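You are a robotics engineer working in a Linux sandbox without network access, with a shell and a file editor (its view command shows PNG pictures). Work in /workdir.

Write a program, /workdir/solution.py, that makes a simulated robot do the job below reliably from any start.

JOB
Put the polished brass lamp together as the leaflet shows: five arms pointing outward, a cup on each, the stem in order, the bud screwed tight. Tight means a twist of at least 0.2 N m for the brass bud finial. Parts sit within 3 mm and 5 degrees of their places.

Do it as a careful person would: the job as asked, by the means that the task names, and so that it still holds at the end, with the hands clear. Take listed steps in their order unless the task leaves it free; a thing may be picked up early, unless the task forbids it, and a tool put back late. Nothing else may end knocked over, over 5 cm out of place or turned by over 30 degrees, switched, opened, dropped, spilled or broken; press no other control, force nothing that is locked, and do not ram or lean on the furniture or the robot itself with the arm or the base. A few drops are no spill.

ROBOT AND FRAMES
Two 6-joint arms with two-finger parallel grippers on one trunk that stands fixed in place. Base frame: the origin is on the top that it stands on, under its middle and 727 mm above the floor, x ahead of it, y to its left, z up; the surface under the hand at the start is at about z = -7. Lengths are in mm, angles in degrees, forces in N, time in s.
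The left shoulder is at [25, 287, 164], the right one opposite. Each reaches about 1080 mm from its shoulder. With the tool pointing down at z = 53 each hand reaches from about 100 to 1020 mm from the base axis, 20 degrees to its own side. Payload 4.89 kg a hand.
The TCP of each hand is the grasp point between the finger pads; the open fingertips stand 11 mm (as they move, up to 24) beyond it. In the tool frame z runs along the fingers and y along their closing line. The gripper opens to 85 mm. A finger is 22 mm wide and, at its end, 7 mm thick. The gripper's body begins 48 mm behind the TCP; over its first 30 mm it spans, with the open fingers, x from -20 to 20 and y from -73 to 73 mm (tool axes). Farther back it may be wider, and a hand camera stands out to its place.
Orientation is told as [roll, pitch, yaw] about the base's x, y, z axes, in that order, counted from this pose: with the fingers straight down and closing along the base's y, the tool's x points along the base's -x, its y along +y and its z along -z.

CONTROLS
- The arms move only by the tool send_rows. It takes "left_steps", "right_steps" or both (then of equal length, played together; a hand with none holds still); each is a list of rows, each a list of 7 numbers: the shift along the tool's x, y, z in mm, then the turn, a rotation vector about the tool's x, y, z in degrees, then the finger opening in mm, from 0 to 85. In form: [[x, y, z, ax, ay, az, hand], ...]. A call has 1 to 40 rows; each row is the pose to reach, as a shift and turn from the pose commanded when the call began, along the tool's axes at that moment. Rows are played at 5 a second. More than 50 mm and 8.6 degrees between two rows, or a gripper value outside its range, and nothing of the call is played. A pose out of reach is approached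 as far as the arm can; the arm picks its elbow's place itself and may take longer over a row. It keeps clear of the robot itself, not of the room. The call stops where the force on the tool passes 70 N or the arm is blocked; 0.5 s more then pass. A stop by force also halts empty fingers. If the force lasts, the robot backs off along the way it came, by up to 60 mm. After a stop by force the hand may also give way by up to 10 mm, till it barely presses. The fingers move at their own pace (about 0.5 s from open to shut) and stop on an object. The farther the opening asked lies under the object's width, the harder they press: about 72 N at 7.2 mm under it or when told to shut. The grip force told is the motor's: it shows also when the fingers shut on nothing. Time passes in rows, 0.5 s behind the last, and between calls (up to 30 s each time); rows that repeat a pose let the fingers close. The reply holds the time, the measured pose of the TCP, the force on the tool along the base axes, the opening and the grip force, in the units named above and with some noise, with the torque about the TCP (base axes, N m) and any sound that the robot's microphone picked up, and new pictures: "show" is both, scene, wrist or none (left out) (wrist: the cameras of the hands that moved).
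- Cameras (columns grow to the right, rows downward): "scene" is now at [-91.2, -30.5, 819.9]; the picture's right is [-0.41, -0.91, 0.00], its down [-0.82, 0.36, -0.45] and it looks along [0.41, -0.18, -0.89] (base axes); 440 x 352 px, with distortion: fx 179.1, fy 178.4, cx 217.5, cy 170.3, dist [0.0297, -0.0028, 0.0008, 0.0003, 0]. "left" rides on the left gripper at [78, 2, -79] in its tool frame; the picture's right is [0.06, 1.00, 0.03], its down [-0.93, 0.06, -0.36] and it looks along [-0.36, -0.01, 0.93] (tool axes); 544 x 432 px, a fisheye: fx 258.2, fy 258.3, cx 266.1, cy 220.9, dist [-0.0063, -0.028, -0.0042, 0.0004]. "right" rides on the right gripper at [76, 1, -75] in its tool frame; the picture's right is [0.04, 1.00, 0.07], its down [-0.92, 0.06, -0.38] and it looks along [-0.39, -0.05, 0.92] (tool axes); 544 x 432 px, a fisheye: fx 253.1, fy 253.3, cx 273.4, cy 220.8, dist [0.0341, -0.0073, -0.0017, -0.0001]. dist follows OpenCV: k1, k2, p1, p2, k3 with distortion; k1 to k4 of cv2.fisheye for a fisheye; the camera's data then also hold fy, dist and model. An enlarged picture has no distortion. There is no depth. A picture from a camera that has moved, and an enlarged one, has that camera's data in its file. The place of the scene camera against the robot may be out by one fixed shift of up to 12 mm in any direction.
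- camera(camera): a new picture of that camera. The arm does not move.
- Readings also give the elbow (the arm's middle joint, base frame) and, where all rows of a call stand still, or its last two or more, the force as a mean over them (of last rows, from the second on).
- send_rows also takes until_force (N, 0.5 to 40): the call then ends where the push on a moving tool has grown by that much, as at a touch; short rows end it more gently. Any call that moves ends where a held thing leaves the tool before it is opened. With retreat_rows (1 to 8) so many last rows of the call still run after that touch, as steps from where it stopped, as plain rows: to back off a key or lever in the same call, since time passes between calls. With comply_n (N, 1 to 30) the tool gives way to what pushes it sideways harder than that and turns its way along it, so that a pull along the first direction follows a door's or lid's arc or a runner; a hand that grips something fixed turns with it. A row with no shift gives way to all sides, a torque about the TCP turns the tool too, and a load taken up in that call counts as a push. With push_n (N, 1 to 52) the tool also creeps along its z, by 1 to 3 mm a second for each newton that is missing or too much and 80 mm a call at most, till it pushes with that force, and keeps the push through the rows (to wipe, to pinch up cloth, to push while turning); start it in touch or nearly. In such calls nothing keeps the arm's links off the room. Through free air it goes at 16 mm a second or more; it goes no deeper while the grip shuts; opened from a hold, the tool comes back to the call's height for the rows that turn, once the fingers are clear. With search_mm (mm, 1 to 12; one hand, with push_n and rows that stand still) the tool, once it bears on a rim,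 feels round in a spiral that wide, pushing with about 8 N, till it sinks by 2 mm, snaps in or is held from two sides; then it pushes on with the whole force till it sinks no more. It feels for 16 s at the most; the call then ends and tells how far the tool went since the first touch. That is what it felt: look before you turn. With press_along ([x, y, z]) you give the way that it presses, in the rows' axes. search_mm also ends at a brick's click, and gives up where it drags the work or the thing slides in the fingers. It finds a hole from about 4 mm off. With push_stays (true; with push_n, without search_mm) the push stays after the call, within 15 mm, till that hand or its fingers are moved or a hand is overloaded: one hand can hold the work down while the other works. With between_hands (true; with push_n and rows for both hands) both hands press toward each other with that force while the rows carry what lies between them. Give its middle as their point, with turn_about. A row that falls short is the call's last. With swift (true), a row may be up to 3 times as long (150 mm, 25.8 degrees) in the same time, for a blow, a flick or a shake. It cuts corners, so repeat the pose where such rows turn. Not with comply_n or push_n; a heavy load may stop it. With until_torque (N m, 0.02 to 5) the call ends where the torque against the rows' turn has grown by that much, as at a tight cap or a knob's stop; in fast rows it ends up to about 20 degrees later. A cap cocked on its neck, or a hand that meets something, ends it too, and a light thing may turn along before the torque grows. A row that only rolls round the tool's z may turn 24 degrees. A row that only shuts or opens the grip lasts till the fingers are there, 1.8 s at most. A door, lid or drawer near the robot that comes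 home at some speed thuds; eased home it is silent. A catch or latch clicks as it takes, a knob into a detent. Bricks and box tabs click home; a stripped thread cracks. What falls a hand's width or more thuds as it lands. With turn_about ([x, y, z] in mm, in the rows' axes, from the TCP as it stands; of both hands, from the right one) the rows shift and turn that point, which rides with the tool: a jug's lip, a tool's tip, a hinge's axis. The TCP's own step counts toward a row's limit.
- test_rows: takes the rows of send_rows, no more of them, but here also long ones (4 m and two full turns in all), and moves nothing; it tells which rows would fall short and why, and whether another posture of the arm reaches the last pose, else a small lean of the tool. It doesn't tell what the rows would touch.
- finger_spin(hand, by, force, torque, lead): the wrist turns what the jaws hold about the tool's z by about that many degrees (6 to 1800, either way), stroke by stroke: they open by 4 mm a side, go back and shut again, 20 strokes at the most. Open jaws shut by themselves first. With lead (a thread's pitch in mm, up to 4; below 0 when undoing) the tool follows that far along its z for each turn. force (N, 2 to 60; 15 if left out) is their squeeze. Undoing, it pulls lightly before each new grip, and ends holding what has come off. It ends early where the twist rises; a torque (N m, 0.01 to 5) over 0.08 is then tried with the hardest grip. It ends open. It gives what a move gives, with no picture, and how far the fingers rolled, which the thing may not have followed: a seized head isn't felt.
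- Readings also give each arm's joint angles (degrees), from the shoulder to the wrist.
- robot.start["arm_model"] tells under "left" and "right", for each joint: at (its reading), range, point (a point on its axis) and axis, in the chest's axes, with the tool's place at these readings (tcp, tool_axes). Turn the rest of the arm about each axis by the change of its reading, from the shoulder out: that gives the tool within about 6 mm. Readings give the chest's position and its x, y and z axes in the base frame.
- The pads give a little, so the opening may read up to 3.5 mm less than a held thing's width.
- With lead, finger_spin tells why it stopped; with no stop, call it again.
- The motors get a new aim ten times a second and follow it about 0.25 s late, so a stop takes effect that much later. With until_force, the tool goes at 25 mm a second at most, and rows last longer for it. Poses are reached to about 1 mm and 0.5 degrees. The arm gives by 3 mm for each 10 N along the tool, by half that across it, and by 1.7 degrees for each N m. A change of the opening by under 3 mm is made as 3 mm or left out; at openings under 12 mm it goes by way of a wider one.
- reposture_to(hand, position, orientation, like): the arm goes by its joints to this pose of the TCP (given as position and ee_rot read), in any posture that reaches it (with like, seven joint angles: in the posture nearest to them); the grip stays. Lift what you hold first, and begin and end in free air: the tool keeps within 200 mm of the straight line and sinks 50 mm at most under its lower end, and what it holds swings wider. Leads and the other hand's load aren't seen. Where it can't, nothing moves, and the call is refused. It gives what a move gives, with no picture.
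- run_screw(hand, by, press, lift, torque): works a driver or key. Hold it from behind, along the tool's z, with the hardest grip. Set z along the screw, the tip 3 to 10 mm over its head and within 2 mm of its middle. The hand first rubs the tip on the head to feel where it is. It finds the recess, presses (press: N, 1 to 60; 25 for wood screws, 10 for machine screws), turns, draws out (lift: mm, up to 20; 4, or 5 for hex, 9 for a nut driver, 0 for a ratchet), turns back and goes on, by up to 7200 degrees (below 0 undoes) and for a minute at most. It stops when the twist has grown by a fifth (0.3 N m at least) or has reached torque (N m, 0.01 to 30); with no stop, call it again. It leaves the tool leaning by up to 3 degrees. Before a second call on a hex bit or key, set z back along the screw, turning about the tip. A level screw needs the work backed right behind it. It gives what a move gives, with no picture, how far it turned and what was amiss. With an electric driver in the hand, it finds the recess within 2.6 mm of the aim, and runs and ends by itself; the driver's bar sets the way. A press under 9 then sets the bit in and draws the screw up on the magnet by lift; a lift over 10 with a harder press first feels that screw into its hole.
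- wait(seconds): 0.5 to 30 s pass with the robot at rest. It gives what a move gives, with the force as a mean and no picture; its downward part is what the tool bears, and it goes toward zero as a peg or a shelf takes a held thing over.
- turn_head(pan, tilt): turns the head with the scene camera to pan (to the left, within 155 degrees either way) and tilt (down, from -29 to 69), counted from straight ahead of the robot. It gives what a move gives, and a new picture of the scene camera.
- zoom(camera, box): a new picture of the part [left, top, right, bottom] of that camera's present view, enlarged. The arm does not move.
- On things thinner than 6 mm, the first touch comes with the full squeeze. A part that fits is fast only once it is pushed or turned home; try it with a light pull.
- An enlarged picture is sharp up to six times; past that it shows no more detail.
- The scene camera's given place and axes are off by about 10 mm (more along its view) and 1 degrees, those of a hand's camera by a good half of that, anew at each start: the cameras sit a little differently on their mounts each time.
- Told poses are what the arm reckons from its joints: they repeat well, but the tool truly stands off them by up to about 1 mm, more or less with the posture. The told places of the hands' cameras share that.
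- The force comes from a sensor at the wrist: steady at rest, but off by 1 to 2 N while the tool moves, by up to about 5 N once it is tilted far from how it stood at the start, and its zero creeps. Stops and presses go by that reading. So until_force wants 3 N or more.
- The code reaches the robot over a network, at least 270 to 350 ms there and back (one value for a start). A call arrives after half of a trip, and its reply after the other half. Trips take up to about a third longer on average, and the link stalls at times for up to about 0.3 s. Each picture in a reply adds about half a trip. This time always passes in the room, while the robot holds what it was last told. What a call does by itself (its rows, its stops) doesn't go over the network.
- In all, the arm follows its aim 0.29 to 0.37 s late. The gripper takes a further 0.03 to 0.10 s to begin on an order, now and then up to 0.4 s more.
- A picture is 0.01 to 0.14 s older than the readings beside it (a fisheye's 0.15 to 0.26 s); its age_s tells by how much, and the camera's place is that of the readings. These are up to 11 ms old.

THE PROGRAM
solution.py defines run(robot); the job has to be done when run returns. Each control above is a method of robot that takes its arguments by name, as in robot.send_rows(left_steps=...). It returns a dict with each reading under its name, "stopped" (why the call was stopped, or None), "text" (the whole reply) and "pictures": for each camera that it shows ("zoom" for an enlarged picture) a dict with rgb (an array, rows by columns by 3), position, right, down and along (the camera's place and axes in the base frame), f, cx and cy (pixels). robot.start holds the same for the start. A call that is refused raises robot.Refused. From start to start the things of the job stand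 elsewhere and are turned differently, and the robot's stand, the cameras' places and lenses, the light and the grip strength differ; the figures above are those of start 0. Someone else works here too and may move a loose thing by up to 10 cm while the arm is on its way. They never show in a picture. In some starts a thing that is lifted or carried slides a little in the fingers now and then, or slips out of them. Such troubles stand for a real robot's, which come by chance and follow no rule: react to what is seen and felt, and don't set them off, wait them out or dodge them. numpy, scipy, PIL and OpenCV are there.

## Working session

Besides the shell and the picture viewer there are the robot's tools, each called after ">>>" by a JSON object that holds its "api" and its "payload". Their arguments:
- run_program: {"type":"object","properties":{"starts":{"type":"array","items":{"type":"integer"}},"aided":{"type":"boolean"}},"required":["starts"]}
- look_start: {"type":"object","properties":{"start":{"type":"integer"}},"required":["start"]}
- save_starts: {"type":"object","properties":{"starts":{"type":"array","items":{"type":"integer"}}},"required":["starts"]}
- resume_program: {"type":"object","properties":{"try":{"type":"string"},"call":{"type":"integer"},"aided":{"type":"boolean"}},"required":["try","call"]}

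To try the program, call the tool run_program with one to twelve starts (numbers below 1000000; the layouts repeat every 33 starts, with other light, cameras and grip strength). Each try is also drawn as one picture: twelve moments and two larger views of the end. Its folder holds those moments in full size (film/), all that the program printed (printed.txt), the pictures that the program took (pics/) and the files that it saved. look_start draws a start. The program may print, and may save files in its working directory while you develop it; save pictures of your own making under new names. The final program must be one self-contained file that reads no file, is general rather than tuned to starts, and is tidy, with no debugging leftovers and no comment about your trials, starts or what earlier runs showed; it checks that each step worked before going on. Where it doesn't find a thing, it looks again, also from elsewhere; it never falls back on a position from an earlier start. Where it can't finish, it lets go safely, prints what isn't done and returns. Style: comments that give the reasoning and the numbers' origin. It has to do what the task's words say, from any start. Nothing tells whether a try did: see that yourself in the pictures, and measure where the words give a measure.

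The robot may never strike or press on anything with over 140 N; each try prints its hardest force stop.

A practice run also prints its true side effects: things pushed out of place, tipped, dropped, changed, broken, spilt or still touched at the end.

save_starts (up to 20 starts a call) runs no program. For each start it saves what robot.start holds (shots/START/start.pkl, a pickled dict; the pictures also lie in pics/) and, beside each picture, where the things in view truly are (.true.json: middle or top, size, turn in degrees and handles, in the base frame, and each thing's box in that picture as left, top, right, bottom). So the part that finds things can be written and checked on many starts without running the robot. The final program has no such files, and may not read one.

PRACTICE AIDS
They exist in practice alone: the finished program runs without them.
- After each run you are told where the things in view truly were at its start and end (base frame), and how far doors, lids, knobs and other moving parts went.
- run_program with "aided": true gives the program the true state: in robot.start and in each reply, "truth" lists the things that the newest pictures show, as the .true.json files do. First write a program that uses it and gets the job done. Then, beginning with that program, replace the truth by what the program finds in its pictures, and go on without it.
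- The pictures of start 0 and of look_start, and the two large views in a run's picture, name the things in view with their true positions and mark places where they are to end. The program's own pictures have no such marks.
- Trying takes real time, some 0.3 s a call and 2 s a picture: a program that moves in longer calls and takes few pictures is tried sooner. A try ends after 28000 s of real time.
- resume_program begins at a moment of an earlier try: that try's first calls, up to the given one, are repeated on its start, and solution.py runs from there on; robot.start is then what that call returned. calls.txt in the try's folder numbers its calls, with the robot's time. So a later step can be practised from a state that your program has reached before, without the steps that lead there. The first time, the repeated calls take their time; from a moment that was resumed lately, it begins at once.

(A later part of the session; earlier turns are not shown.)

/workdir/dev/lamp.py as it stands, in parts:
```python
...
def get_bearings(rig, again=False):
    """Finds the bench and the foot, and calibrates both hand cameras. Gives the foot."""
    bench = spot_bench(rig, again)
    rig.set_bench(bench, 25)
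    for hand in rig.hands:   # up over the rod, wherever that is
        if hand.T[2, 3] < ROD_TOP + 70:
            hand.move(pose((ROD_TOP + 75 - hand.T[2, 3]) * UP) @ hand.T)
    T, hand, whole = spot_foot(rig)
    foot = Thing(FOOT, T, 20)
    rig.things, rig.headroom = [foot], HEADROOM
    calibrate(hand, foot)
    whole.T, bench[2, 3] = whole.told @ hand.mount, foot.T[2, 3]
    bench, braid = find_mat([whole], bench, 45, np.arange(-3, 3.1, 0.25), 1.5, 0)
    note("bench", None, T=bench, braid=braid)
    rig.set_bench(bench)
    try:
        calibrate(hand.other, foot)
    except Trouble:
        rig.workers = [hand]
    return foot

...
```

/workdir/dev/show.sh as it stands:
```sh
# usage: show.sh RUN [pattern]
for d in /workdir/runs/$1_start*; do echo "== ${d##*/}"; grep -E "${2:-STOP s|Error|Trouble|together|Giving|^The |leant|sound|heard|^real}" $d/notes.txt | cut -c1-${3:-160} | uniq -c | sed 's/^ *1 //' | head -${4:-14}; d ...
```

>>> {"api": "run_program", "payload": {"starts": [46,52,62,64,65,51], "aided": true}}

```text
start 46: the program ran to its end; ended at 1083 s after 441 calls; force stops 0; side effects: lamp arm3 is still touched; picture: runs/032_start46/film.png
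truly, at the start (base frame, mm): branch lamp foot middle [289.0, 57.0, 134.0], turned 9.0 degrees; brass lamp arm middle [256.0, 317.0, 39.0], turned 82.0 degrees; brass lamp arm middle [311.0, 309.0, 39.0], turned 82.0 degrees; brass lamp arm middle [367.0, 301.0, 39.0], turned 82.0 degrees; brass lamp arm middle [422.0, 293.0, 39.0], turned 82.0 degrees; brass lamp arm middle [477.0, 285.0, 39.0], turned 82.0 degrees; small oil cup middle [209.0, 439.0, 7.0], turned -77.0 degrees; small oil cup middle [429.0, 414.0, 14.0], turned -93.0 degrees; small oil cup middle [414.0, 457.0, 14.0], turned -173.0 degrees; small oil cup middle [309.0, 208.0, 14.0], turned 83.0 degrees; small oil cup middle [481.0, 47.0, 14.0], turned -179.0 degrees; brass bell piece middle [159.0, -297.0, 14.0], turned -174.0 degrees; brass ball piece middle [488.0, 393.0, 15.0], turned -56.0 degrees; brass column middle [260.0, -248.0, 27.0], turned 82.0 degrees; large oil bowl middle [416.0, -218.0, 18.0], turned 10.0 degrees; brass collar middle [329.0, -97.0, 9.0], turned -149.0 degrees
truly, at the end (base frame, mm): branch lamp foot middle [288.0, 57.0, 134.0], turned 9.0 degrees; brass lamp arm middle [255.0, 324.0, 50.0], turned 97.0 degrees; brass lamp arm middle [227.0, 26.0, 103.0], turned -153.0 degrees; small oil cup middle [209.0, 439.0, 7.0], turned -77.0 degrees; small oil cup middle [429.0, 414.0, 14.0], turned -93.0 degrees; small oil cup middle [414.0, 457.0, 14.0], turned -173.0 degrees; small oil cup middle [309.0, 208.0, 14.0], turned 83.0 degrees; small oil cup middle [481.0, 47.0, 14.0], turned -179.0 degrees; brass ball piece middle [488.0, 394.0, 15.0], turned -56.0 degrees; large oil bowl middle [416.0, -218.0, 18.0], turned 10.0 degrees; brass bud finial middle [266.0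, -331.0, 15.0], turned 168.0 degrees; brass lamp board middle [334.0, 74.0, 13.0], turned -98.0 degrees; brass lamp leaflet middle [649.0, 359.0, 124.0], turned -98.0 degrees

start 52: the program ran to its end; ended at 1011 s after 319 calls; force stops 0; side effects: none; picture: runs/032_start52/film.png
truly, at the start (base frame, mm): branch lamp foot middle [336.0, -97.0, 140.0], turned 89.0 degrees; brass lamp arm middle [205.0, 111.0, 44.0], turned 98.0 degrees; brass lamp arm middle [260.0, 120.0, 44.0], turned 98.0 degrees; brass lamp arm middle [315.0, 128.0, 44.0], turned 98.0 degrees; brass lamp arm middle [371.0, 136.0, 44.0], turned 98.0 degrees; brass lamp arm middle [426.0, 144.0, 44.0], turned 98.0 degrees; small oil cup middle [154.0, 305.0, 13.0], turned 119.0 degrees; small oil cup middle [300.0, 287.0, 20.0], turned -96.0 degrees; small oil cup middle [396.0, 376.0, 11.0], turned -1.0 degrees; small oil cup middle [197.0, 25.0, 20.0], turned -38.0 degrees; small oil cup middle [423.0, 46.0, 20.0], turned -170.0 degrees; brass bell piece middle [225.0, -387.0, 16.0], turned 125.0 degrees; brass ball piece middle [411.0, 249.0, 21.0], turned -3.0 degrees; brass column middle [376.0, -345.0, 33.0], turned 116.0 degrees; large oil bowl middle [520.0, -451.0, 24.0], turned -123.0 degrees; brass collar middle [206.0, -234.0, 10.0], turned 168.0 degrees
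truly, at the end (base frame, mm): branch lamp foot middle [336.0, -98.0, 140.0], turned 89.0 degrees; brass lamp arm middle [280.0, -55.0, 108.0], turned 143.0 degrees; brass lamp arm middle [356.0, -164.0, 108.0], turned -73.0 degrees; brass lamp arm middle [279.0, -138.0, 108.0], turned -145.0 degrees; brass lamp arm middle [405.0, -99.0, 108.0], turned -1.0 degrees; brass lamp arm middle [359.0, -32.0, 108.0], turned 71.0 degrees; small oil cup middle [154.0, 305.0, 13.0], turned 119.0 degrees; small oil cup middle [300.0, 287.0, 20.0], turned -96.0 degrees; small oil cup middle [396.0, 376.0, 11.0], turned -1.0 degrees; small oil cup middle [197.0, 25.0, 20.0], turned -38.0 degrees; small oil cup middle [423.0, 46.0, 20.0], turned -170.0 degrees; brass bell piece middle [225.0, -387.0, 16.0], turned 125.0 degrees; brass ball piece middle [411.0, 249.0, 21.0], turned -3.0 degrees; brass column middle [376.0, -345.0, 33.0], turned 116.0 degrees; large oil bowl middle [520.0, -451.0, 24.0], turned -123.0 degrees; brass collar middle [206.0, -234.0, 10.0], turned 168.0 degrees

start 62: the program ran to its end; ended at 991 s after 338 calls; force stops 0; side effects: none; picture: runs/032_start62/film.png
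truly, at the start (base frame, mm): branch lamp foot middle [330.0, 3.0, 138.0], turned -75.0 degrees; brass lamp arm middle [225.0, 239.0, 42.0], turned 92.0 degrees; brass lamp arm middle [281.0, 240.0, 42.0], turned 92.0 degrees; brass lamp arm middle [337.0, 242.0, 42.0], turned 92.0 degrees; brass lamp arm middle [393.0, 243.0, 42.0], turned 92.0 degrees; brass lamp arm middle [449.0, 245.0, 42.0], turned 92.0 degrees; small oil cup middle [200.0, 411.0, 18.0], turned 76.0 degrees; small oil cup middle [230.0, 96.0, 18.0], turned -135.0 degrees; small oil cup middle [365.0, 348.0, 18.0], turned 115.0 degrees; small oil cup middle [473.0, 361.0, 18.0], turned -137.0 degrees; small oil cup middle [323.0, 118.0, 18.0], turned 94.0 degrees; brass bell piece middle [152.0, -227.0, 9.0], turned 112.0 degrees; brass ball piece middle [529.0, -163.0, 10.0], turned 148.0 degrees; brass column middle [365.0, -384.0, 31.0], turned -79.0 degrees; large oil bowl middle [408.0, -305.0, 22.0], turned 86.0 degrees; brass collar middle [241.0, -145.0, 13.0], turned -17.0 degrees
truly, at the end (base frame, mm): branch lamp foot middle [330.0, 3.0, 138.0], turned -75.0 degrees; brass lamp arm middle [263.0, -15.0, 107.0], turned -165.0 degrees; brass lamp arm middle [395.0, -22.0, 107.0], turned -21.0 degrees; brass lamp arm middle [326.0, -67.0, 107.0], turned -93.0 degrees; brass lamp arm middle [292.0, 61.0, 107.0], turned 123.0 degrees; brass lamp arm middle [374.0, 56.0, 107.0], turned 51.0 degrees; small oil cup middle [200.0, 411.0, 18.0], turned 76.0 degrees; small oil cup middle [230.0, 96.0, 18.0], turned -135.0 degrees; small oil cup middle [365.0, 348.0, 18.0], turned 115.0 degrees; small oil cup middle [473.0, 361.0, 18.0], turned -137.0 degrees; small oil cup middle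 [323.0, 118.0, 18.0], turned 94.0 degrees; brass bell piece middle [152.0, -227.0, 9.0], turned 112.0 degrees; brass ball piece middle [529.0, -163.0, 10.0], turned 148.0 degrees; brass column middle [365.0, -384.0, 31.0], turned -79.0 degrees; large oil bowl middle [408.0, -305.0, 22.0], turned 86.0 degrees; brass collar middle [241.0, -145.0, 13.0], turned -17.0 degrees

start 64: the program ran to its end; ended at 2235 s after 461 calls; force stops 0; side effects: none; picture: runs/032_start64/film.png
truly, at the start (base frame, mm): branch lamp foot middle [316.0, -115.0, 137.0], turned -13.0 degrees; brass lamp arm middle [192.0, 109.0, 41.0], turned 101.0 degrees; brass lamp arm middle [247.0, 119.0, 40.0], turned 101.0 degrees; brass lamp arm middle [302.0, 129.0, 41.0], turned 101.0 degrees; brass lamp arm middle [357.0, 140.0, 40.0], turned 101.0 degrees; brass lamp arm middle [412.0, 150.0, 41.0], turned 101.0 degrees; small oil cup middle [61.0, 154.0, 7.0], turned -149.0 degrees; small oil cup middle [228.0, 287.0, 16.0], turned 37.0 degrees; small oil cup middle [154.0, -15.0, 10.0], turned -94.0 degrees; small oil cup middle [310.0, -503.0, 16.0], turned -63.0 degrees; small oil cup middle [281.0, 297.0, 16.0], turned -176.0 degrees; brass bell piece middle [390.0, 310.0, 16.0], turned 135.0 degrees; brass ball piece middle [561.0, -24.0, 8.0], turned -52.0 degrees; brass column middle [509.0, -451.0, 29.0], turned -27.0 degrees; large oil bowl middle [531.0, -367.0, 20.0], turned -171.0 degrees; brass collar middle [389.0, -328.0, 11.0], turned 162.0 degrees
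truly, at the end (base frame, mm): branch lamp foot middle [316.0, -115.0, 137.0], turned -13.0 degrees; brass lamp arm middle [219.0, 141.0, 10.0], turned 136.0 degrees; brass lamp arm middle [300.0, -183.0, 105.0], turned -103.0 degrees; brass lamp arm middle [320.0, 138.0, 27.0], turned 118.0 degrees; brass lamp arm middle [357.0, 140.0, 40.0], turned 101.0 degrees; brass lamp arm middle [412.0, 150.0, 40.0], turned 101.0 degrees; small oil cup middle [61.0, 154.0, 7.0], turned -149.0 degrees; small oil cup middle [228.0, 287.0, 16.0], turned 37.0 degrees; small oil cup middle [154.0, -15.0, 10.0], turned -94.0 degrees; small oil cup middle [310.0, -503.0, 16.0], turned -63.0 degrees; small oil cup middle [281.0, 297.0, 16.0], turned -176.0 degrees; brass bell piece middle [390.0, 310.0, 16.0], turned 135.0 degrees; brass ball piece middle [561.0, -24.0, 8.0], turned -52.0 degrees; brass column middle [509.0, -451.0, 29.0], turned -27.0 degrees; large oil bowl middle [531.0, -367.0, 20.0], turned -171.0 degrees; brass bud finial middle [545.0, -129.0, 26.0], turned 65.0 degrees

start 65: the program ran to its end; ended at 1943 s after 745 calls; force stops 1, the hardest at 70 N; side effects: lamp arm0 is still touched; picture: runs/032_start65/film.png
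truly, at the start (base frame, mm): branch lamp foot middle [342.0, -131.0, 140.0], turned 0.0 degrees; brass lamp arm middle [158.0, 114.0, 45.0], turned 101.0 degrees; brass lamp arm middle [213.0, 125.0, 45.0], turned 101.0 degrees; brass lamp arm middle [268.0, 136.0, 45.0], turned 101.0 degrees; brass lamp arm middle [323.0, 147.0, 45.0], turned 101.0 degrees; brass lamp arm middle [378.0, 158.0, 45.0], turned 101.0 degrees; small oil cup middle [33.0, 140.0, 11.0], turned -77.0 degrees; small oil cup middle [155.0, 329.0, 11.0], turned -7.0 degrees; small oil cup middle [328.0, 305.0, 20.0], turned 17.0 degrees; small oil cup middle [300.0, -423.0, 20.0], turned -137.0 degrees; small oil cup middle [315.0, 244.0, 20.0], turned -105.0 degrees; brass bell piece middle [203.0, 36.0, 20.0], turned 48.0 degrees; brass ball piece middle [458.0, -189.0, 21.0], turned -112.0 degrees; brass column middle [359.0, -447.0, 33.0], turned -88.0 degrees; large oil bowl middle [236.0, -331.0, 24.0], turned -24.0 degrees; brass collar middle [359.0, -272.0, 15.0], turned 76.0 degrees
truly, at the end (base frame, mm): branch lamp foot middle [342.0, -131.0, 140.0], turned 0.0 degrees; brass lamp arm middle [538.0, 8.0, 105.0], turned 92.0 degrees; brass lamp arm middle [408.0, -153.0, 109.0], turned -18.0 degrees; brass lamp arm middle [342.0, -201.0, 109.0], turned -90.0 degrees; brass lamp arm middle [384.0, -75.0, 109.0], turned 54.0 degrees; brass lamp arm middle [276.0, -153.0, 109.0], turned -162.0 degrees; small oil cup middle [33.0, 140.0, 11.0], turned -77.0 degrees; small oil cup middle [155.0, 329.0, 11.0], turned -7.0 degrees; small oil cup middle [328.0, 305.0, 20.0], turned 17.0 degrees; small oil cup middle [300.0, -423.0, 20.0], turned -137.0 degrees; small oil cup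 middle [315.0, 244.0, 20.0], turned -105.0 degrees; brass bell piece middle [203.0, 36.0, 20.0], turned 48.0 degrees; brass ball piece middle [458.0, -189.0, 21.0], turned -112.0 degrees; brass column middle [358.0, -447.0, 33.0], turned -88.0 degrees; large oil bowl middle [236.0, -331.0, 24.0], turned -24.0 degrees; brass collar middle [359.0, -272.0, 15.0], turned 76.0 degrees

start 51: the program ran to its end; ended at 1440 s after 497 calls; force stops 0; side effects: none; picture: runs/032_start51/film.png
truly, at the start (base frame, mm): branch lamp foot middle [313.0, -112.0, 140.0], turned -13.0 degrees; brass lamp arm middle [218.0, 161.0, 44.0], turned 87.0 degrees; brass lamp arm middle [274.0, 158.0, 44.0], turned 87.0 degrees; brass lamp arm middle [330.0, 155.0, 44.0], turned 87.0 degrees; brass lamp arm middle [386.0, 152.0, 44.0], turned 87.0 degrees; brass lamp arm middle [441.0, 148.0, 44.0], turned 87.0 degrees; small oil cup middle [212.0, 289.0, 20.0], turned 101.0 degrees; small oil cup middle [438.0, -84.0, 20.0], turned -55.0 degrees; small oil cup middle [323.0, 269.0, 20.0], turned -100.0 degrees; small oil cup middle [362.0, 327.0, 20.0], turned 90.0 degrees; small oil cup middle [179.0, -314.0, 20.0], turned 21.0 degrees; brass bell piece middle [454.0, 308.0, 20.0], turned 45.0 degrees; brass ball piece middle [281.0, 66.0, 21.0], turned 18.0 degrees; brass column middle [164.0, -256.0, 33.0], turned 114.0 degrees; large oil bowl middle [327.0, -410.0, 24.0], turned 146.0 degrees; brass collar middle [337.0, 35.0, 15.0], turned -91.0 degrees
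truly, at the end (base frame, mm): branch lamp foot middle [313.0, -112.0, 140.0], turned -13.0 degrees; brass lamp arm middle [373.0, -148.0, 108.0], turned -31.0 degrees; brass lamp arm middle [366.0, -66.0, 108.0], turned 41.0 degrees; brass lamp arm middle [244.0, -118.0, 108.0], turned -175.0 degrees; brass lamp arm middle [298.0, -180.0, 108.0], turned -103.0 degrees; brass lamp arm middle [486.0, 140.0, 9.0], turned 100.0 degrees; small oil cup middle [212.0, 289.0, 20.0], turned 101.0 degrees; small oil cup middle [438.0, -84.0, 20.0], turned -55.0 degrees; small oil cup middle [323.0, 269.0, 20.0], turned -100.0 degrees; small oil cup middle [362.0, 327.0, 20.0], turned 90.0 degrees; small oil cup middle [179.0, -314.0, 20.0], turned 21.0 degrees; brass bell piece middle [454.0, 308.0, 20.0], turned 45.0 degrees; brass ball piece middle [281.0, 66.0, 21.0], turned 18.0 degrees; brass column middle [164.0, -256.0, 33.0], turned 114.0 degrees; large oil bowl middle [327.0, -410.0, 24.0], turned 146.0 degrees; brass collar middle [337.0, 35.0, 15.0], turned -91.0 degrees
```

```bash
cd /workdir; sh dev/show.sh 032 "" 130 30 | sed 's/Trouble: //'
```

```text
== 032_start46
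DROPPED arm from 33.
DROPPED arm from 53.
the arm missed its seat.
the arm cannot be put there as it is held.
the arm missed its seat.
    heard: thud
the arm fell off.
DROPPED arm from 67.
the arm lies otherwise than was thought.
DROPPED arm from 70.
the arm missed its seat.
the arm cannot be put there as it is held.
the arm missed its seat.
      3 the arm cannot be put there as it is held.
DROPPED arm from 31.
      2 the arm lies otherwise than was thought.
     13 the arm missed its seat.
Giving up, as it failed too often. Not put on: arm, arm, arm, bell, ball, column, bowl, collar, bud, cup, cup, cup, cup, cup.
real 1551.4183113574982 cpu 229.225411378
real rss 2017
== 032_start51
DROPPED arm from 32.
DROPPED arm from 61.
DROPPED arm from 30.
DROPPED arm from 48.
DROPPED arm from 69.
the arm is no longer where it was seen.
     14 the arm cannot be got at.
Giving up, as it failed too often. Not put on: arm, bell, ball, column, bowl, collar, bud, cup, cup, cup, cup, cup.
real 2448.1386635303497 cpu 781.930409704
real rss 1954
== 032_start52
DROPPED arm from 41.
DROPPED arm from 67.
DROPPED arm from 45.
DROPPED arm from 63.
The lamp is together.
real 1715.7511546611786 cpu 491.300316612
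real rss 1835
== 032_start62
DROPPED arm from 35.
DROPPED arm from 33.
DROPPED arm from 40.
DROPPED arm from 72.
DROPPED arm from 38.
The lamp is together.
real 1587.404973268509 cpu 387.281170598
real rss 1964
== 032_start64
the bud met something over the bench.
DROPPED arm from 34.
DROPPED arm from 46.
DROPPED arm from 67.
    if self.reading['time']>CAP[0]: raise RuntimeError('time cap')
RuntimeError: time cap
real 3732.7545306682587 cpu 1642.679534282
real rss 1962
== 032_start65
the bud cannot be put there as it is held.
DROPPED arm from 34.
DROPPED arm from 55.
DROPPED arm from 44.
DROPPED arm from 74.
the arm is no longer where it was seen.
the fingers shut to 0 mm, which is not the arm's width.
      4 the arm missed its seat.
DROPPED arm from 62.
the arm cannot be put there as it is held.
the arm is no longer where it was seen.
      9 the fingers shut to 0 mm, which is not the arm's width.
   STOP send_rows stopped in row 3 (right hand): the held thing left the tool; the commanded pose is now the measured one
the arm slipped out of the fingers.
   STOP send_rows stopped in row 1 (right hand): the force on the tool passed its limit at 70 N (the readings are from after the s
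there is no place to put the arm down.
the arm cannot be put there as it is held.
there is no place to put the arm down.
Giving up, as it failed too often. Not put on: arm, bell, ball, column, bowl, collar, bud, cup, cup, cup, cup, cup.
real 2828.473310947418 cpu 714.014790851
real rss 1844
```

```bash
cd /workdir && cat > dev/nn.sh <<'E'
# usage: nn.sh RUN_startS from to [width]
grep -v -E " (glint|whole|foot|lamp) " /workdir/runs/$1/notes.txt | awk -v a=$2 -v b=$3 '{if ($1 ~ /^[0-9]+$/) n=$1; if (n>=a && n<=b) print}' | grep -v -E "(recognise|branch) .*share=0\.[0-3]" | sed -E 's/ (in_view|rival|at|entry|n|off|out)=(\[[^]]*\]|[^ ]*)//g; s/best=//; s/share=/s/; s/([0-9]\.[0-9])[0-9]([] ])/\1\2/g' | cut -c1-${4:-130}
E
grep -n -E "DROPPED|missed|fell" runs/032_start46/notes.txt | head -8 | cut -c1-40 | tr '\n' ' '; sh dev/nn.sh 032_start46 41 85
```

```text
48:Trouble: DROPPED arm from 33. 59:Trouble: DROPPED arm from 53. 73:Trouble: the arm missed its seat. 84:Trouble: the arm missed its seat. 100:Trouble: the arm fell off. 104:Trouble: DROPPED arm from 67. 128:Trouble: DROPPED arm from 70. 146:Trouble: the arm missed its seat. 44 101s pick side=left part=arm T=[305.1 281.7 64.8 t153.9 h81.3] cost=321 pitch=-24
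45 134s again arm [305.7 269.0 35.6 t2.8 h81.5] moved=[1.8 -2.6 0.0] s0.658
46 142s gripped gap=12.1 F=[2.0 -1.4 0.1]
Trouble: DROPPED arm from 33.
51 158s recognise place=[318.8 351.7 15.2] arm [307.8 266.7 20.9 t169.1 h82.8] s0.474 proof=-0.267 propped=True
53 158s recognise place=[303.7 327.1 15.2] arm [307.6 277.7 46.0 t30.3 h81.9] s0.788 proof=47.7 propped=False
54 158s pick side=left part=arm T=[361.4 273.5 64.8 t153.9 h81.9] cost=333 pitch=-24
55 184s again arm [361.3 261.7 35.4 t2.6 h81.6] moved=[1.5 -1.8 0.0] s0.654
56 192s gripped gap=12.1 F=[1.5 -1.2 0.5]
Trouble: DROPPED arm from 53.
61 213s recognise place=[374.4 343.7 15.2] arm [361.6 258.6 19.8 t171.3 h81.6] s0.454 proof=-2.3 propped=True
63 213s recognise place=[359.4 319.0 15.2] arm [362.1 270.1 46.2 t30.6 h80.9] s0.763 proof=44.5 propped=False
64 213s pick side=right part=arm T=[324.1 352.8 41.2 t157.8 h-59.8] cost=410 pitch=-30
65 242s again arm [305.3 277.9 46.8 t31.2 h81.4] moved=[-2.0 -0.1 0.1] s0.689
66 251s gripped gap=17.6 F=[-0.1 -0.3 0.3]
67 271s held arm [294.6 28.6 189.9 t1.0 h-81.9] moved=[-0.1 0.4 -0.4] turn=[-0.3 0.3 1.0] s0.728 gap=[17.6]
69 279s peck height=-3.4 offset=[0.0 0.0 0.0] F=[0.1 0.9 0.7]
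Trouble: the arm missed its seat.
70 284s held arm [292.6 30.0 210.1 t21.1 h-84.0] moved=[-3.5 0.3 -10.0] turn=[-0.8 21.0 1.3] s0.627 gap=[17.6]
Trouble: the arm cannot be put there as it is held.
71 289s held arm [539.6 -26.9 112.8 t20.7 h-84.5] moved=[0.2 0.1 0.3] turn=[0.0 -0.1 0.6] s0.584 gap=[17.6]
72 303s pick side=left part=arm T=[380.2 347.2 40.4 t150.8 h-46.0] cost=406 pitch=-30
73 309s again arm [361.6 269.8 46.5 t30.9 h80.5] moved=[-0.3 -0.3 0.0] s0.72
74 317s gripped gap=17.6 F=[1.1 -1.6 0.1]
75 334s held arm [293.8 28.9 144.7 t2.4 h-81.3] moved=[-0.5 0.2 -0.1] turn=[-1.6 -1.0 1.2] s0.603 gap=[17.6]
77 340s peck height=14 offset=[0.0 0.0 0.0] F=[0.5 -1.0 0.3]
78 346s peck height=-3.0 offset=[0.2 -0.5 0.0] F=[-0.2 -0.8 1.5]
Trouble: the arm missed its seat.
79 349s held arm [293.3 28.9 164.4 t33.3 h-86.5] moved=[-2.8 0.1 -10.4] turn=[0.3 33.0 0.3] s0.435 gap=[17.6]
80 352s held arm [293.8 28.1 144.5 t1.6 h-81.1] moved=[-0.0 -0.1 0.0] turn=[0.0 1.3 0.1] s0.303 gap=[17.6]
82 360s peck height=-2.6 offset=[0.0 0.0 0.0] F=[1.3 -1.8 2.6]
    heard: thud
83 368s placed arm [294.1 27.5 116.1 t2.2 h-81.8] moved=[0.3 -0.2 15.8] s0.0836
84 368s placed arm [294.0 27.8 100.4 t2.2 h-81.5] moved=[0.2 0.0 0.1] s0.0645
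85 368s placed arm [294.0 27.5 116.2 t2.4 h-81.8] moved=[0.3 -0.2 15.9] s0.0817
```

```bash
cd /workdir && sh dev/nn.sh 032_start46 96 200 120 | grep -v " gripped " | head -64
```

```text
99 432s branch T=[250.3 286.1 36.4 t4.0 h82.2] s0.43
102 432s pick side=right part=arm T=[251.8 295.5 66.1 t159.0 h82.3] cost=421 pitch=-17
103 438s again arm [251.5 289.5 37.1 t4.9 h81.1] moved=[1.9 3.2 -0.0] s0.426
104 438s recognise place=[255.6 325.3 38.7] arm [249.8 284.6 45.4 t29.6 h81.0] s0.735 proof=40.1 propped=False
105 448s again arm [250.5 285.0 47.3 t31.9 h81.4] moved=[0.2 -0.2 0.4] s0.785
106 448s speed v=[0.0 -0.0 0.0]
Trouble: the arm lies otherwise than was thought.
107 448s pick side=left part=arm T=[267.6 364.3 39.0 t146.2 h-33.1] cost=360 pitch=-24
108 468s again arm [250.8 285.5 46.3 t30.7 h81.3] moved=[0.4 0.8 -0.2] s0.724
110 494s held arm [295.2 28.0 147.0 t2.1 h-81.2] moved=[-1.1 0.3 -0.3] turn=[-1.7 -0.0 0.6] s0.5 gap=[18.0]
111 496s held arm [293.8 27.8 144.2 t0.5 h-80.8] moved=[-0.3 -0.2 -0.0] turn=[-0.6 -0.2 -0.2] s0.606 gap=[18.0]
113 504s peck height=-1.5 offset=[0.0 0.0 0.0] F=[0.7 -1.6 3.4]
114 512s placed arm [294.9 27.7 99.6 t1.8 h-81.6] moved=[1.1 -0.1 -0.7] s0.743
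115 512s pick side=left part=arm T=[417.2 265.3 64.7 t154.0 h82.0] cost=225 pitch=-24
116 519s again arm [416.7 254.9 35.8 t3.1 h81.5] moved=[1.2 -0.5 0.0] s0.676
Trouble: DROPPED arm from 70.
121 538s branch T=[418.2 267.8 36.3 t4.1 h82.3] s0.411
125 538s branch T=[418.2 267.8 36.4 t4.1 h82.3] s0.411
128 545s recognise place=[428.0 335.4 15.2] arm [417.0 263.6 49.5 t34.9 h80.8] s0.6 proof=31 propped=False
129 545s pick side=left part=arm T=[432.5 336.0 39.6 t163.4 h-68.7] cost=318 pitch=-30
130 564s again arm [417.1 262.7 46.9 t31.6 h81.3] moved=[-0.0 0.1 -0.5] s0.64
132 587s held arm [263.5 43.1 144.5 t0.7 h-153.3] moved=[-0.2 0.8 -0.1] turn=[0.0 -0.3 0.6] s0.637 gap=[18.0]
134 596s peck height=-3.2 offset=[0.0 0.0 0.0] F=[0.2 -0.4 1.0]
Trouble: the arm missed its seat.
135 600s held arm [263.8 45.2 165.7 t19.2 h-155.3] moved=[-2.8 0.5 -10.6] turn=[-0.9 19.1 0.9] s0.626 gap=[18.0]
Trouble: the arm cannot be put there as it is held.
136 612s held arm [249.8 285.9 111.0 t0.3 h82.3] moved=[-0.1 0.3 1.0] turn=[0.1 0.3 -0.2] s0.493 gap=[18.0]
137 620s peck height=-3.2 offset=[0.0 0.0 0.0] F=[-0.3 -0.3 0.8]
Trouble: the arm missed its seat.
Trouble: the arm cannot be put there as it is held.
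138 625s held arm [250.4 283.7 130.3 t18.5 h80.5] moved=[-5.3 0.3 -7.6] turn=[-0.0 18.4 0.0] s0.529 gap=[18.0]
Trouble: the arm cannot be put there as it is held.
Trouble: the arm cannot be put there as it is held.
139 636s held arm [562.9 -325.5 111.3 t17.5 h-160.0] moved=[0.0 0.1 0.0] turn=[0.3 -0.6 0.4] s0.479 gap=[18.0]
140 650s pick side=left part=arm T=[472.5 255.3 64.6 t161.7 h81.8] cost=285 pitch=-17
141 657s again arm [472.5 247.1 35.9 t3.3 h81.5] moved=[1.3 0.0 0.0] s0.737
Trouble: DROPPED arm from 31.
147 678s branch T=[473.8 256.1 37.2 t5.2 h82.0] s0.46
148 678s pick side=left part=arm T=[549.5 -103.8 38.2 t169.1 h153.4] cost=213 pitch=-30
149 687s again arm [539.1 -27.6 23.5 t21.2 h-83.5] moved=[0.3 -0.1 0.2] s0.152
151 697s again arm [539.9 -27.8 22.3 t22.8 h-85.8] moved=[-0.2 -0.4 -0.4] s0.119
152 697s recognise place=[544.5 -66.3 17.0] arm [567.1 -28.6 0.2 t82.4 h-109.1] s0.6 proof=33.6 propped=False
153 707s again arm [567.3 -28.5 -0.2 t83.6 h-109.3] moved=[0.0 0.1 -0.0] s0.724
154 707s speed v=[0.0 0.0 -0.0]
Trouble: the arm lies otherwise than was thought.
155 707s pick side=left part=arm T=[475.1 266.0 66.8 t157.8 h81.9] cost=352 pitch=-17
156 712s again arm [473.6 254.6 38.5 t7.1 h81.8] moved=[-0.1 -1.4 0.0] s0.394
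157 712s recognise place=[479.2 295.3 38.7] arm [473.2 252.4 43.3 t27.2 h81.1] s0.661 proof=29.8 propped=False
158 724s again arm [473.2 253.0 45.8 t30.0 h81.1] moved=[-0.0 -0.0 0.6] s0.692
159 724s speed v=[-0.0 -0.0 0.0]
161 765s side arm [263.1 43.7 161.3 t1.2 h-153.7] moved=[-0.0 0.2 1.7] turn=[0.1 -1.1 0.3] s0.732
162 765s held arm [263.3 43.5 159.9 t1.2 h-153.6] moved=[-0.2 0.1 0.3] turn=[0.0 -1.1 0.2] s0.437 gap=[12.1]
164 773s peck height=-0.856 offset=[0.0 0.0 0.0] F=[-0.9 1.3 6.1]
165 781s placed arm [262.2 44.1 100.7 t2.2 h-152.9] moved=[-0.3 0.3 0.4] s0.741
166 781s pick side=left part=arm T=[490.2 -353.5 38.7 t172.3 h70.3] cost=105 pitch=-24
167 798s again arm [562.2 -326.3 21.5 t19.4 h-160.3] moved=[0.2 -0.9 -0.5] s0.168
168 798s recognise place=[525.3 -339.8 17.2] arm [569.9 -342.5 8.9 t79.1 h-162.5] s0.511 proof=4.6 propped=False
169 808s again arm [561.9 -324.0 24.4 t20.6 h-157.8] moved=[0.8 -0.0 0.4] s0.115
170 808s recognise place=[525.3 -339.8 17.2] arm [573.4 -347.5 -0.5 t84.0 h-167.0] s0.669 proof=37.4 propped=False
171 818s again arm [573.3 -347.6 -1.0 t82.6 h-167.0] moved=[-0.1 -0.1 -0.3] s0.779
172 818s speed v=[-0.0 -0.0 -0.0]
Trouble: the arm lies otherwise than was thought.
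173 818s pick side=right part=arm T=[507.4 -392.7 16.8 t127.4 h103.0] cost=170 pitch=-30
174 835s again arm [572.6 -347.9 -2.2 t85.5 h-166.9] moved=[-0.5 -0.2 2.1] s0.579
```

```bash
cd /workdir; ls; wc -l src/*.py; cat build.sh; cat src/00_head.py src/10_shapes.py
```

```text
__pycache__
build.sh
dev
lst.py
lst2.py
mont.py
pics
runs
shots
solution.py
src
start0
    90 src/00_head.py
   233 src/10_shapes.py
   222 src/20_vision.py
   102 src/30_body.py
   437 src/40_rig.py
   344 src/50_find.py
   390 src/60_work.py
   302 src/70_lamp.py
  2120 total
cd /workdir; cat src/*.py > dev/lamp.py; cat dev/lamp.py $@ > solution.py
"""Puts the brass branch lamp together as its leaflet shows."""
import collections
import contextlib
import itertools
from functools import cached_property, lru_cache, partial

import cv2
import numpy as np
from scipy import ndimage
from scipy.spatial.distance import cdist
from scipy.spatial.transform import Rotation

# ----------------------------------------------------------------------------
# Geometry. Poses are 4 x 4 matrices in the base frame; mm and degrees.
# ----------------------------------------------------------------------------

EX, EY, UP = np.eye(3)
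HANDS = ("left", "right")
DOWN = np.diag([-1.0, 1.0, -1.0])  # the tool's axes at roll = pitch = yaw = 0


def norm(v):
    return np.sqrt(np.einsum("...i,...i", v, v))


def unit(v):
    v = np.asarray(v, float)
    return v / np.maximum(norm(v), 1e-9)[..., None]


def rot(vector):
    return Rotation.from_rotvec(np.array(vector, float), degrees=True).as_matrix()


def rotvec(matrix):
    return Rotation.from_matrix(matrix).as_rotvec(degrees=True)


def pose(position=(0, 0, 0), axes=np.eye(3)):
    """One pose, or a stack of them if either argument is a stack."""
    position = np.asarray(position, float)
    T = np.zeros(np.broadcast_shapes(position.shape[:-1], axes.shape[:-2]) + (4, 4))
    T[..., :3, :3], T[..., :3, 3], T[..., 3, 3] = axes, position, 1
    return T


def apply(T, points):
    return np.asarray(points, float) @ T[:3, :3].T + T[:3, 3]


def into(T, points):
    """The points as seen from the frame T."""
    return (np.asarray(points, float) - T[:3, 3]) @ T[:3, :3]


def axes_along(z, x=None):
    """Axes with the given z, and with x as near to the given one as can be."""
    z = unit(z)
    if x is None:
        x = EX if abs(z[0]) < 0.9 else EY
    y = unit(np.cross(z, x))
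    return np.stack([np.cross(y, z), y, z], -1)


def angle(a, b):
    return np.degrees(np.arccos(np.clip(np.sum(unit(a) * unit(b), -1), -1, 1)))


def heading(v):
    return np.degrees(np.arctan2(v[..., 1], v[..., 0]))


def grid(xs, ys, z=0.0):
    x, y = np.meshgrid(xs, ys, indexing="ij")
    return np.stack([x, y, np.full(x.shape, float(z))], -1)


def box_distance(points, low, high):
    """Signed distance from an axis-aligned box."""
    d = np.maximum(np.asarray(low) - points, points - np.asarray(high))
    return norm(np.maximum(d, 0)) + np.minimum(d.max(-1), 0)


def segment_distance(points, a, b):
    a, b = np.asarray(a, float), np.asarray(b, float)
    t = np.clip((points - a) @ (b - a) / ((b - a) @ (b - a)), 0, 1)
    return norm(points - a - t[..., None] * (b - a))


inv = np.linalg.inv

# ----------------------------------------------------------------------------
# The lamp's parts. Each shape tells its signed distance (for clearance and for
# what hides what) and the edges that a camera at `eye` would see of it.
# ----------------------------------------------------------------------------


def along_line(a, b, spacing):
    """Evenly spaced edge samples from a to b, as rows of point and tangent."""
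    n = max(1, round(norm(b - a) / spacing))
    t = (np.arange(n)[:, None] + 0.5) / n
    return np.hstack([a + t * (b - a), np.tile(unit(b - a), (n, 1))])


class Turned:
    """A solid of revolution about z, from its section as (radius, height)."""

    CELL = 0.2     # mm; resolution of the distance table
    CREASE = 42    # polished brass shows no line where the section bends less

    def __init__(self, section, spacing=2.0, at=(0, 0, 0)):
        self.section, self.spacing, self.at = np.array(section, float), spacing, np.array(at, float)
        step = unit(np.roll(self.section, -1, 0) - self.section)
        self.normals = np.c_[step[:, 1], -step[:, 0]]
        self.sharp = angle(step, np.roll(step, 1, 0)) > self.CREASE
        counts = [max(16, round(2 * np.pi * r / spacing)) if r else 0 for r, _ in self.section]
        self.corner = np.repeat(np.arange(len(counts)), counts)
        turn = np.concatenate([np.linspace(0, 2 * np.pi, n, endpoint=False) for n in counts])
        (r, z), c, s = self.section[self.corner].T, np.cos(turn), np.sin(turn)
        self.outward = np.c_[c, s]
        self.rings = np.c_[r * c, r * s, z, -s, c, 0 * z]
        self.low = np.array([0, self.section[:, 1].min() - 20])
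        self.high = self.section.max(0) + 20
        lines = np.vstack([along_line(*np.insert(pair, 1, 0, 1), 8)[:, :3] for pair in zip(self.section, self.section[1:])])
        self.skin = np.vstack([self.rings[::4, :3], lines]) + self.at

    @cached_property
    def table(self):
        solid = np.zeros(np.ceil((self.high - self.low) / self.CELL).astype(int)[::-1] + 1, np.uint8)
        cv2.fillPoly(solid, [np.round((self.section - self.low) / self.CELL).astype(np.int32)], 1)
        depth = np.maximum(ndimage.distance_transform_edt(solid) - 1, 0)
        return (ndimage.distance_transform_edt(1 - solid) - depth) * self.CELL

    def distance(self, points):
        p = points - self.at
        r, z = np.hypot(p[..., 0], p[..., 1]), p[..., 2]
        rc, zc = np.minimum(r, self.high[0]), np.clip(z, self.low[1], self.high[1])
        near = self.table[((zc - self.low[1]) / self.CELL + 0.5).astype(int), (rc / self.CELL + 0.5).astype(int)]
        # Beyond the table, which ends 20 mm from the solid, this is a close lower bound.
        beyond = np.hypot(r - rc, z - zc)
        return np.where(beyond > 0, np.sqrt(near ** 2 + beyond * (beyond + 40)), near)

    def edges(self, eye):
        eye = eye - self.at
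        (r, z), (nr, nz) = self.section.T, self.normals.T
        offset = nz * (eye[2] - z) - nr * r   # a face is seen where offset + nr * reach > 0
        reach = self.outward @ eye[:2]
        after, before = (offset[i] + nr[i] * reach > 0 for i in (self.corner, self.corner - 1))
        rows = [self.rings[(after != before) | (after & self.sharp[self.corner])]]
        rho = np.hypot(eye[0], eye[1])
        for i in np.flatnonzero(np.abs(offset[:-1]) < np.abs(nr[:-1]) * rho):
            for side in (1, -1):   # the two lines where a cone turns away from the eye
                turn = np.arctan2(eye[1], eye[0]) + side * np.arccos(-offset[i] / (nr[i] * rho))
                ends = [np.array([r[k] * np.cos(turn), r[k] * np.sin(turn), z[k]]) for k in (i, i + 1)]
                rows.append(along_line(*ends, self.spacing))
        return np.vstack(rows) + np.r_[self.at, 0, 0, 0]


class Block:
    def __init__(self, low, high):
        self.low, self.high = np.array(low, float), np.array(high, float)
        self.skin = np.array(list(itertools.product(*zip(self.low, self.high))))

    @cached_property
    def lines(self):
        return np.vstack([along_line(a, b, 2.0) for a, b in itertools.combinations(self.skin, 2)
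                          if np.count_nonzero(a - b) == 1])

    def distance(self, points):
        return box_distance(points, self.low, self.high)

    def edges(self, eye):
        return self.lines


class Tube:
    def __init__(self, a, b, radius):
        self.a, self.b, self.radius = np.array(a, float), np.array(b, float), radius
        self.line = along_line(self.a, self.b, 2.5)
        self.skin = np.vstack([end + radius * side * np.eye(3) for end in (self.a, self.b) for side in (1, -1)])

    def distance(self, points):
        return segment_distance(points, self.a, self.b) - self.radius

    def edges(self, eye):
        side = np.r_[self.radius * unit(np.cross(self.b - self.a, eye - self.a)), 0, 0, 0]
        return np.vstack([self.line + side, self.line - side])


class Outline:
    """A closed line on a face, such as the mouth of a socket."""

    def __init__(self, corners, spacing):
        self.lines = np.vstack([along_line(a, b, spacing) for a, b in zip(corners, np.roll(corners, -1, 0))])

    def edges(self, eye):
        return self.lines


class Shape:
    """A part: its solids, the lines on them, and a ball (centre, radius) round it."""

    def __init__(self, name, solids, outlines=()):
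        self.name, self.solids, self.outlines = name, solids, list(outlines)
        self.skin = np.vstack([s.skin for s in solids])
        self.centre = (self.skin.min(0) + self.skin.max(0)) / 2
        if len(solids) == 1 and isinstance(solids[0], Turned):
            self.centre[:2] = 0
        self.height, self.radius = self.skin[:, 2].max(), norm(self.skin - self.centre).max()
        self.march = 0.7 + min(1.8 * self.radius, 110) * np.linspace(0, 1, 32) ** 1.7

    def distance(self, points):
        return np.min([s.distance(points) for s in self.solids], 0)

    @lru_cache(256)
    def edges(self, eye):
        """Points and tangents of the edges that the part itself doesn't hide."""
        eye = np.array(eye)
        rows = np.vstack([s.edges(eye) for s in self.solids + self.outlines])
        rays = rows[:, None, :3] + self.march[:, None] * unit(eye - rows[:, :3])[:, None]
        rows = rows[self.distance(rays).min(1) > -0.3]
        # Rings seen edge on fall on one line, which must count only once.
        seen_at = unit(rows[:, :3] - eye) * norm(self.centre - eye)
        rows = rows[np.sort(np.unique((seen_at / 1.3).round(), axis=0, return_index=True)[1])]
        return rows[:, :3], rows[:, 3:]


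def turned_part(name, section):
    return Shape(name, [Turned(section)])


# Sections measured on enlarged side views. Each part's origin is the middle of
# the face that it stands on in the finished lamp.
BORE = 4.6
BELL = turned_part("bell", [(BORE, 0), (20, 0), (20, 9), (15.5, 13), (10.8, 22.5), (13, 26), (BORE, 26)])
BALL = turned_part("ball", [(BORE, 0), (11, 0), (16, 4), (19, 10), (19, 18), (16, 24), (11, 28), (BORE, 28)])
COLUMN = turned_part("column", [(BORE, 0), (15, 0), (15, 8), (10, 11), (10, 22), (13, 26), (10, 30), (10, 41),
                                (15, 44), (15, 52), (BORE, 52)])
BOWL = turned_part("bowl", [(BORE, 0), (17, 0), (17, 3), (32, 6.3), (44, 16), (47, 18), (44, 18), (32, 9),
                            (11, 5.5), (10, 8), (10, 34), (BORE, 34)])
COLLAR = turned_part("collar", [(BORE, 0), (11, 0), (16, 3), (16, 13), (11, 16), (BORE, 16)])
BUD = turned_part("bud", [(0, 16), (4.2, 16), (4.2, 0), (14, 0), (14, 12.3), (7.8, 16), (8.2, 20.5), (14, 28),
                          (15, 35), (11.3, 45), (5.5, 55.5), (0, 64.3)])
CUP = turned_part("cup", [(0, 10), (4, 10), (4, 0), (10.8, 0), (10.5, 3), (7.6, 5), (7.6, 10), (16.5, 13),
                          (19.4, 16), (20, 26), (18, 26), (16, 18), (0, 18)])

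# The foot: a hub with five square sockets, and the rod with its threaded tip.
HUB_TOP, ROD_TOP, SOCKET_RING, SOCKET = 98.0, 266.6, 30.0, 8.5
MOUTHS = [Outline(apply(pose(axes=rot(72 * k * UP)) @ pose((SOCKET_RING, 0, HUB_TOP)),
                        SOCKET / 2 * np.array([(1, 1, 0), (-1, 1, 0), (-1, -1, 0), (1, -1, 0)])), 1.5)
          for k in range(5)]
FOOT = Shape("foot", [Turned(
    [(0, 0), (68, 0), (68, 5.8), (60, 9), (58, 14), (44, 20), (30, 30), (18, 42), (15, 52), (21, 58), (15, 66),
     (22, 76), (43, 76), (43, HUB_TOP), (3.9, HUB_TOP), (3.9, ROD_TOP - 0.9), (3, ROD_TOP), (0, ROD_TOP)], 3.0)], MOUTHS)
PLAIN_FOOT = Shape("foot", FOOT.solids)
SOCKETS = Shape("sockets", [Tube(HUB_TOP * UP, ROD_TOP * UP, 3.9)], MOUTHS)   # all that shows how the foot is turned

# One of the lamp's five arms, called a branch here to tell it from the robot's:
# a square peg under a block, a bent tube, and a plate with a pin for the cup.
# Its origin is the root of the peg, and x points outward.
PEG, PIN, PIN_LENGTH = 17.0, np.array([74.4, 0, 19.6]), 8.9
BENDS = [(12.7, 0, 11.4), (24.1, 0, 8.4), (34.5, 0, -6.7), (48.2, 0, -14.5), (63.7, 0, -10.8), (74.4, 0, 2.3),
         (74.4, 0, 15.6)]
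BRANCH = Shape("arm", [
    Block((-4, -4, -PEG), (4, 4, 0)), Block((-4.5, -5.5, 0), (12.9, 5.5, 20.7)),
    Turned([(0, -4.2), (8, -4.2), (8.55, -3.95), (8.8, -3.4), (8.8, -0.8), (8.55, -0.25), (8, 0), (4.2, 0),
            (3.6, 0.25), (3.4, 0.8), (3.4, 7.2), (2.2, PIN_LENGTH), (0, PIN_LENGTH)], 1.5, PIN),
    *(Tube(a, b, 3.85) for a, b in zip(BENDS, BENDS[1:]))])


class Balls:
    """A solid made of balls, given as rows of centre and radius."""

    def __init__(self, rows):
        self.rows = rows
        self.skin = np.vstack([rows[:, :3] + rows[:, 3:], rows[:, :3] - rows[:, 3:]])

    def distance(self, points):
        gaps = cdist(points.reshape(-1, 3), self.rows[:, :3]) - self.rows[:, 3]
        return gaps.min(1).reshape(points.shape[:-1])


class Thing:
    """A shape at a pose. `margin` is how far out that pose may be; `grip` tells how it is held, if it is."""

    def __init__(self, shape, T=np.eye(4), margin=0.0, grip=None):
        self.shape, self.T, self.margin, self.grip = shape, T, margin, grip

    @property
    def centre(self):
        return apply(self.T, self.shape.centre)

    @property
    def skin(self):
        return apply(self.T, self.shape.skin)

    @property
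    def axis(self):
        return self.T[:3, 2]

    @property
    def pegged(self):
        """Whether it is a branch that stands in a hole."""
        return self.shape is BRANCH and angle(self.axis, UP) < 15

    def distance(self, points):
        return self.shape.distance(into(self.T, points)) - self.margin

    def hides(self, eye, points):
        """Which of the points it keeps from the eye: each ray walks on by its distance from it."""
        ray, length = unit(points - eye), norm(points - eye)
        middle = ray @ (self.centre - eye)
        half = np.sqrt(np.maximum((self.shape.radius + self.margin) ** 2 - norm(self.centre - eye) ** 2
                                  + middle ** 2, 0))
        gone, end = np.maximum(middle - half, 0), np.minimum(middle + half, length - 1.5)
        hidden, walking = np.zeros(len(points), bool), np.flatnonzero(gone < end)
        for _ in range(24):
            if len(walking):
                free = self.distance(eye + gone[walking, None] * ray[walking])
                hidden[walking] = free < 0.1
                gone[walking] += np.maximum(free, 1)
                walking = walking[~hidden[walking] & (gone[walking] < end[walking])]
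        return hidden
```

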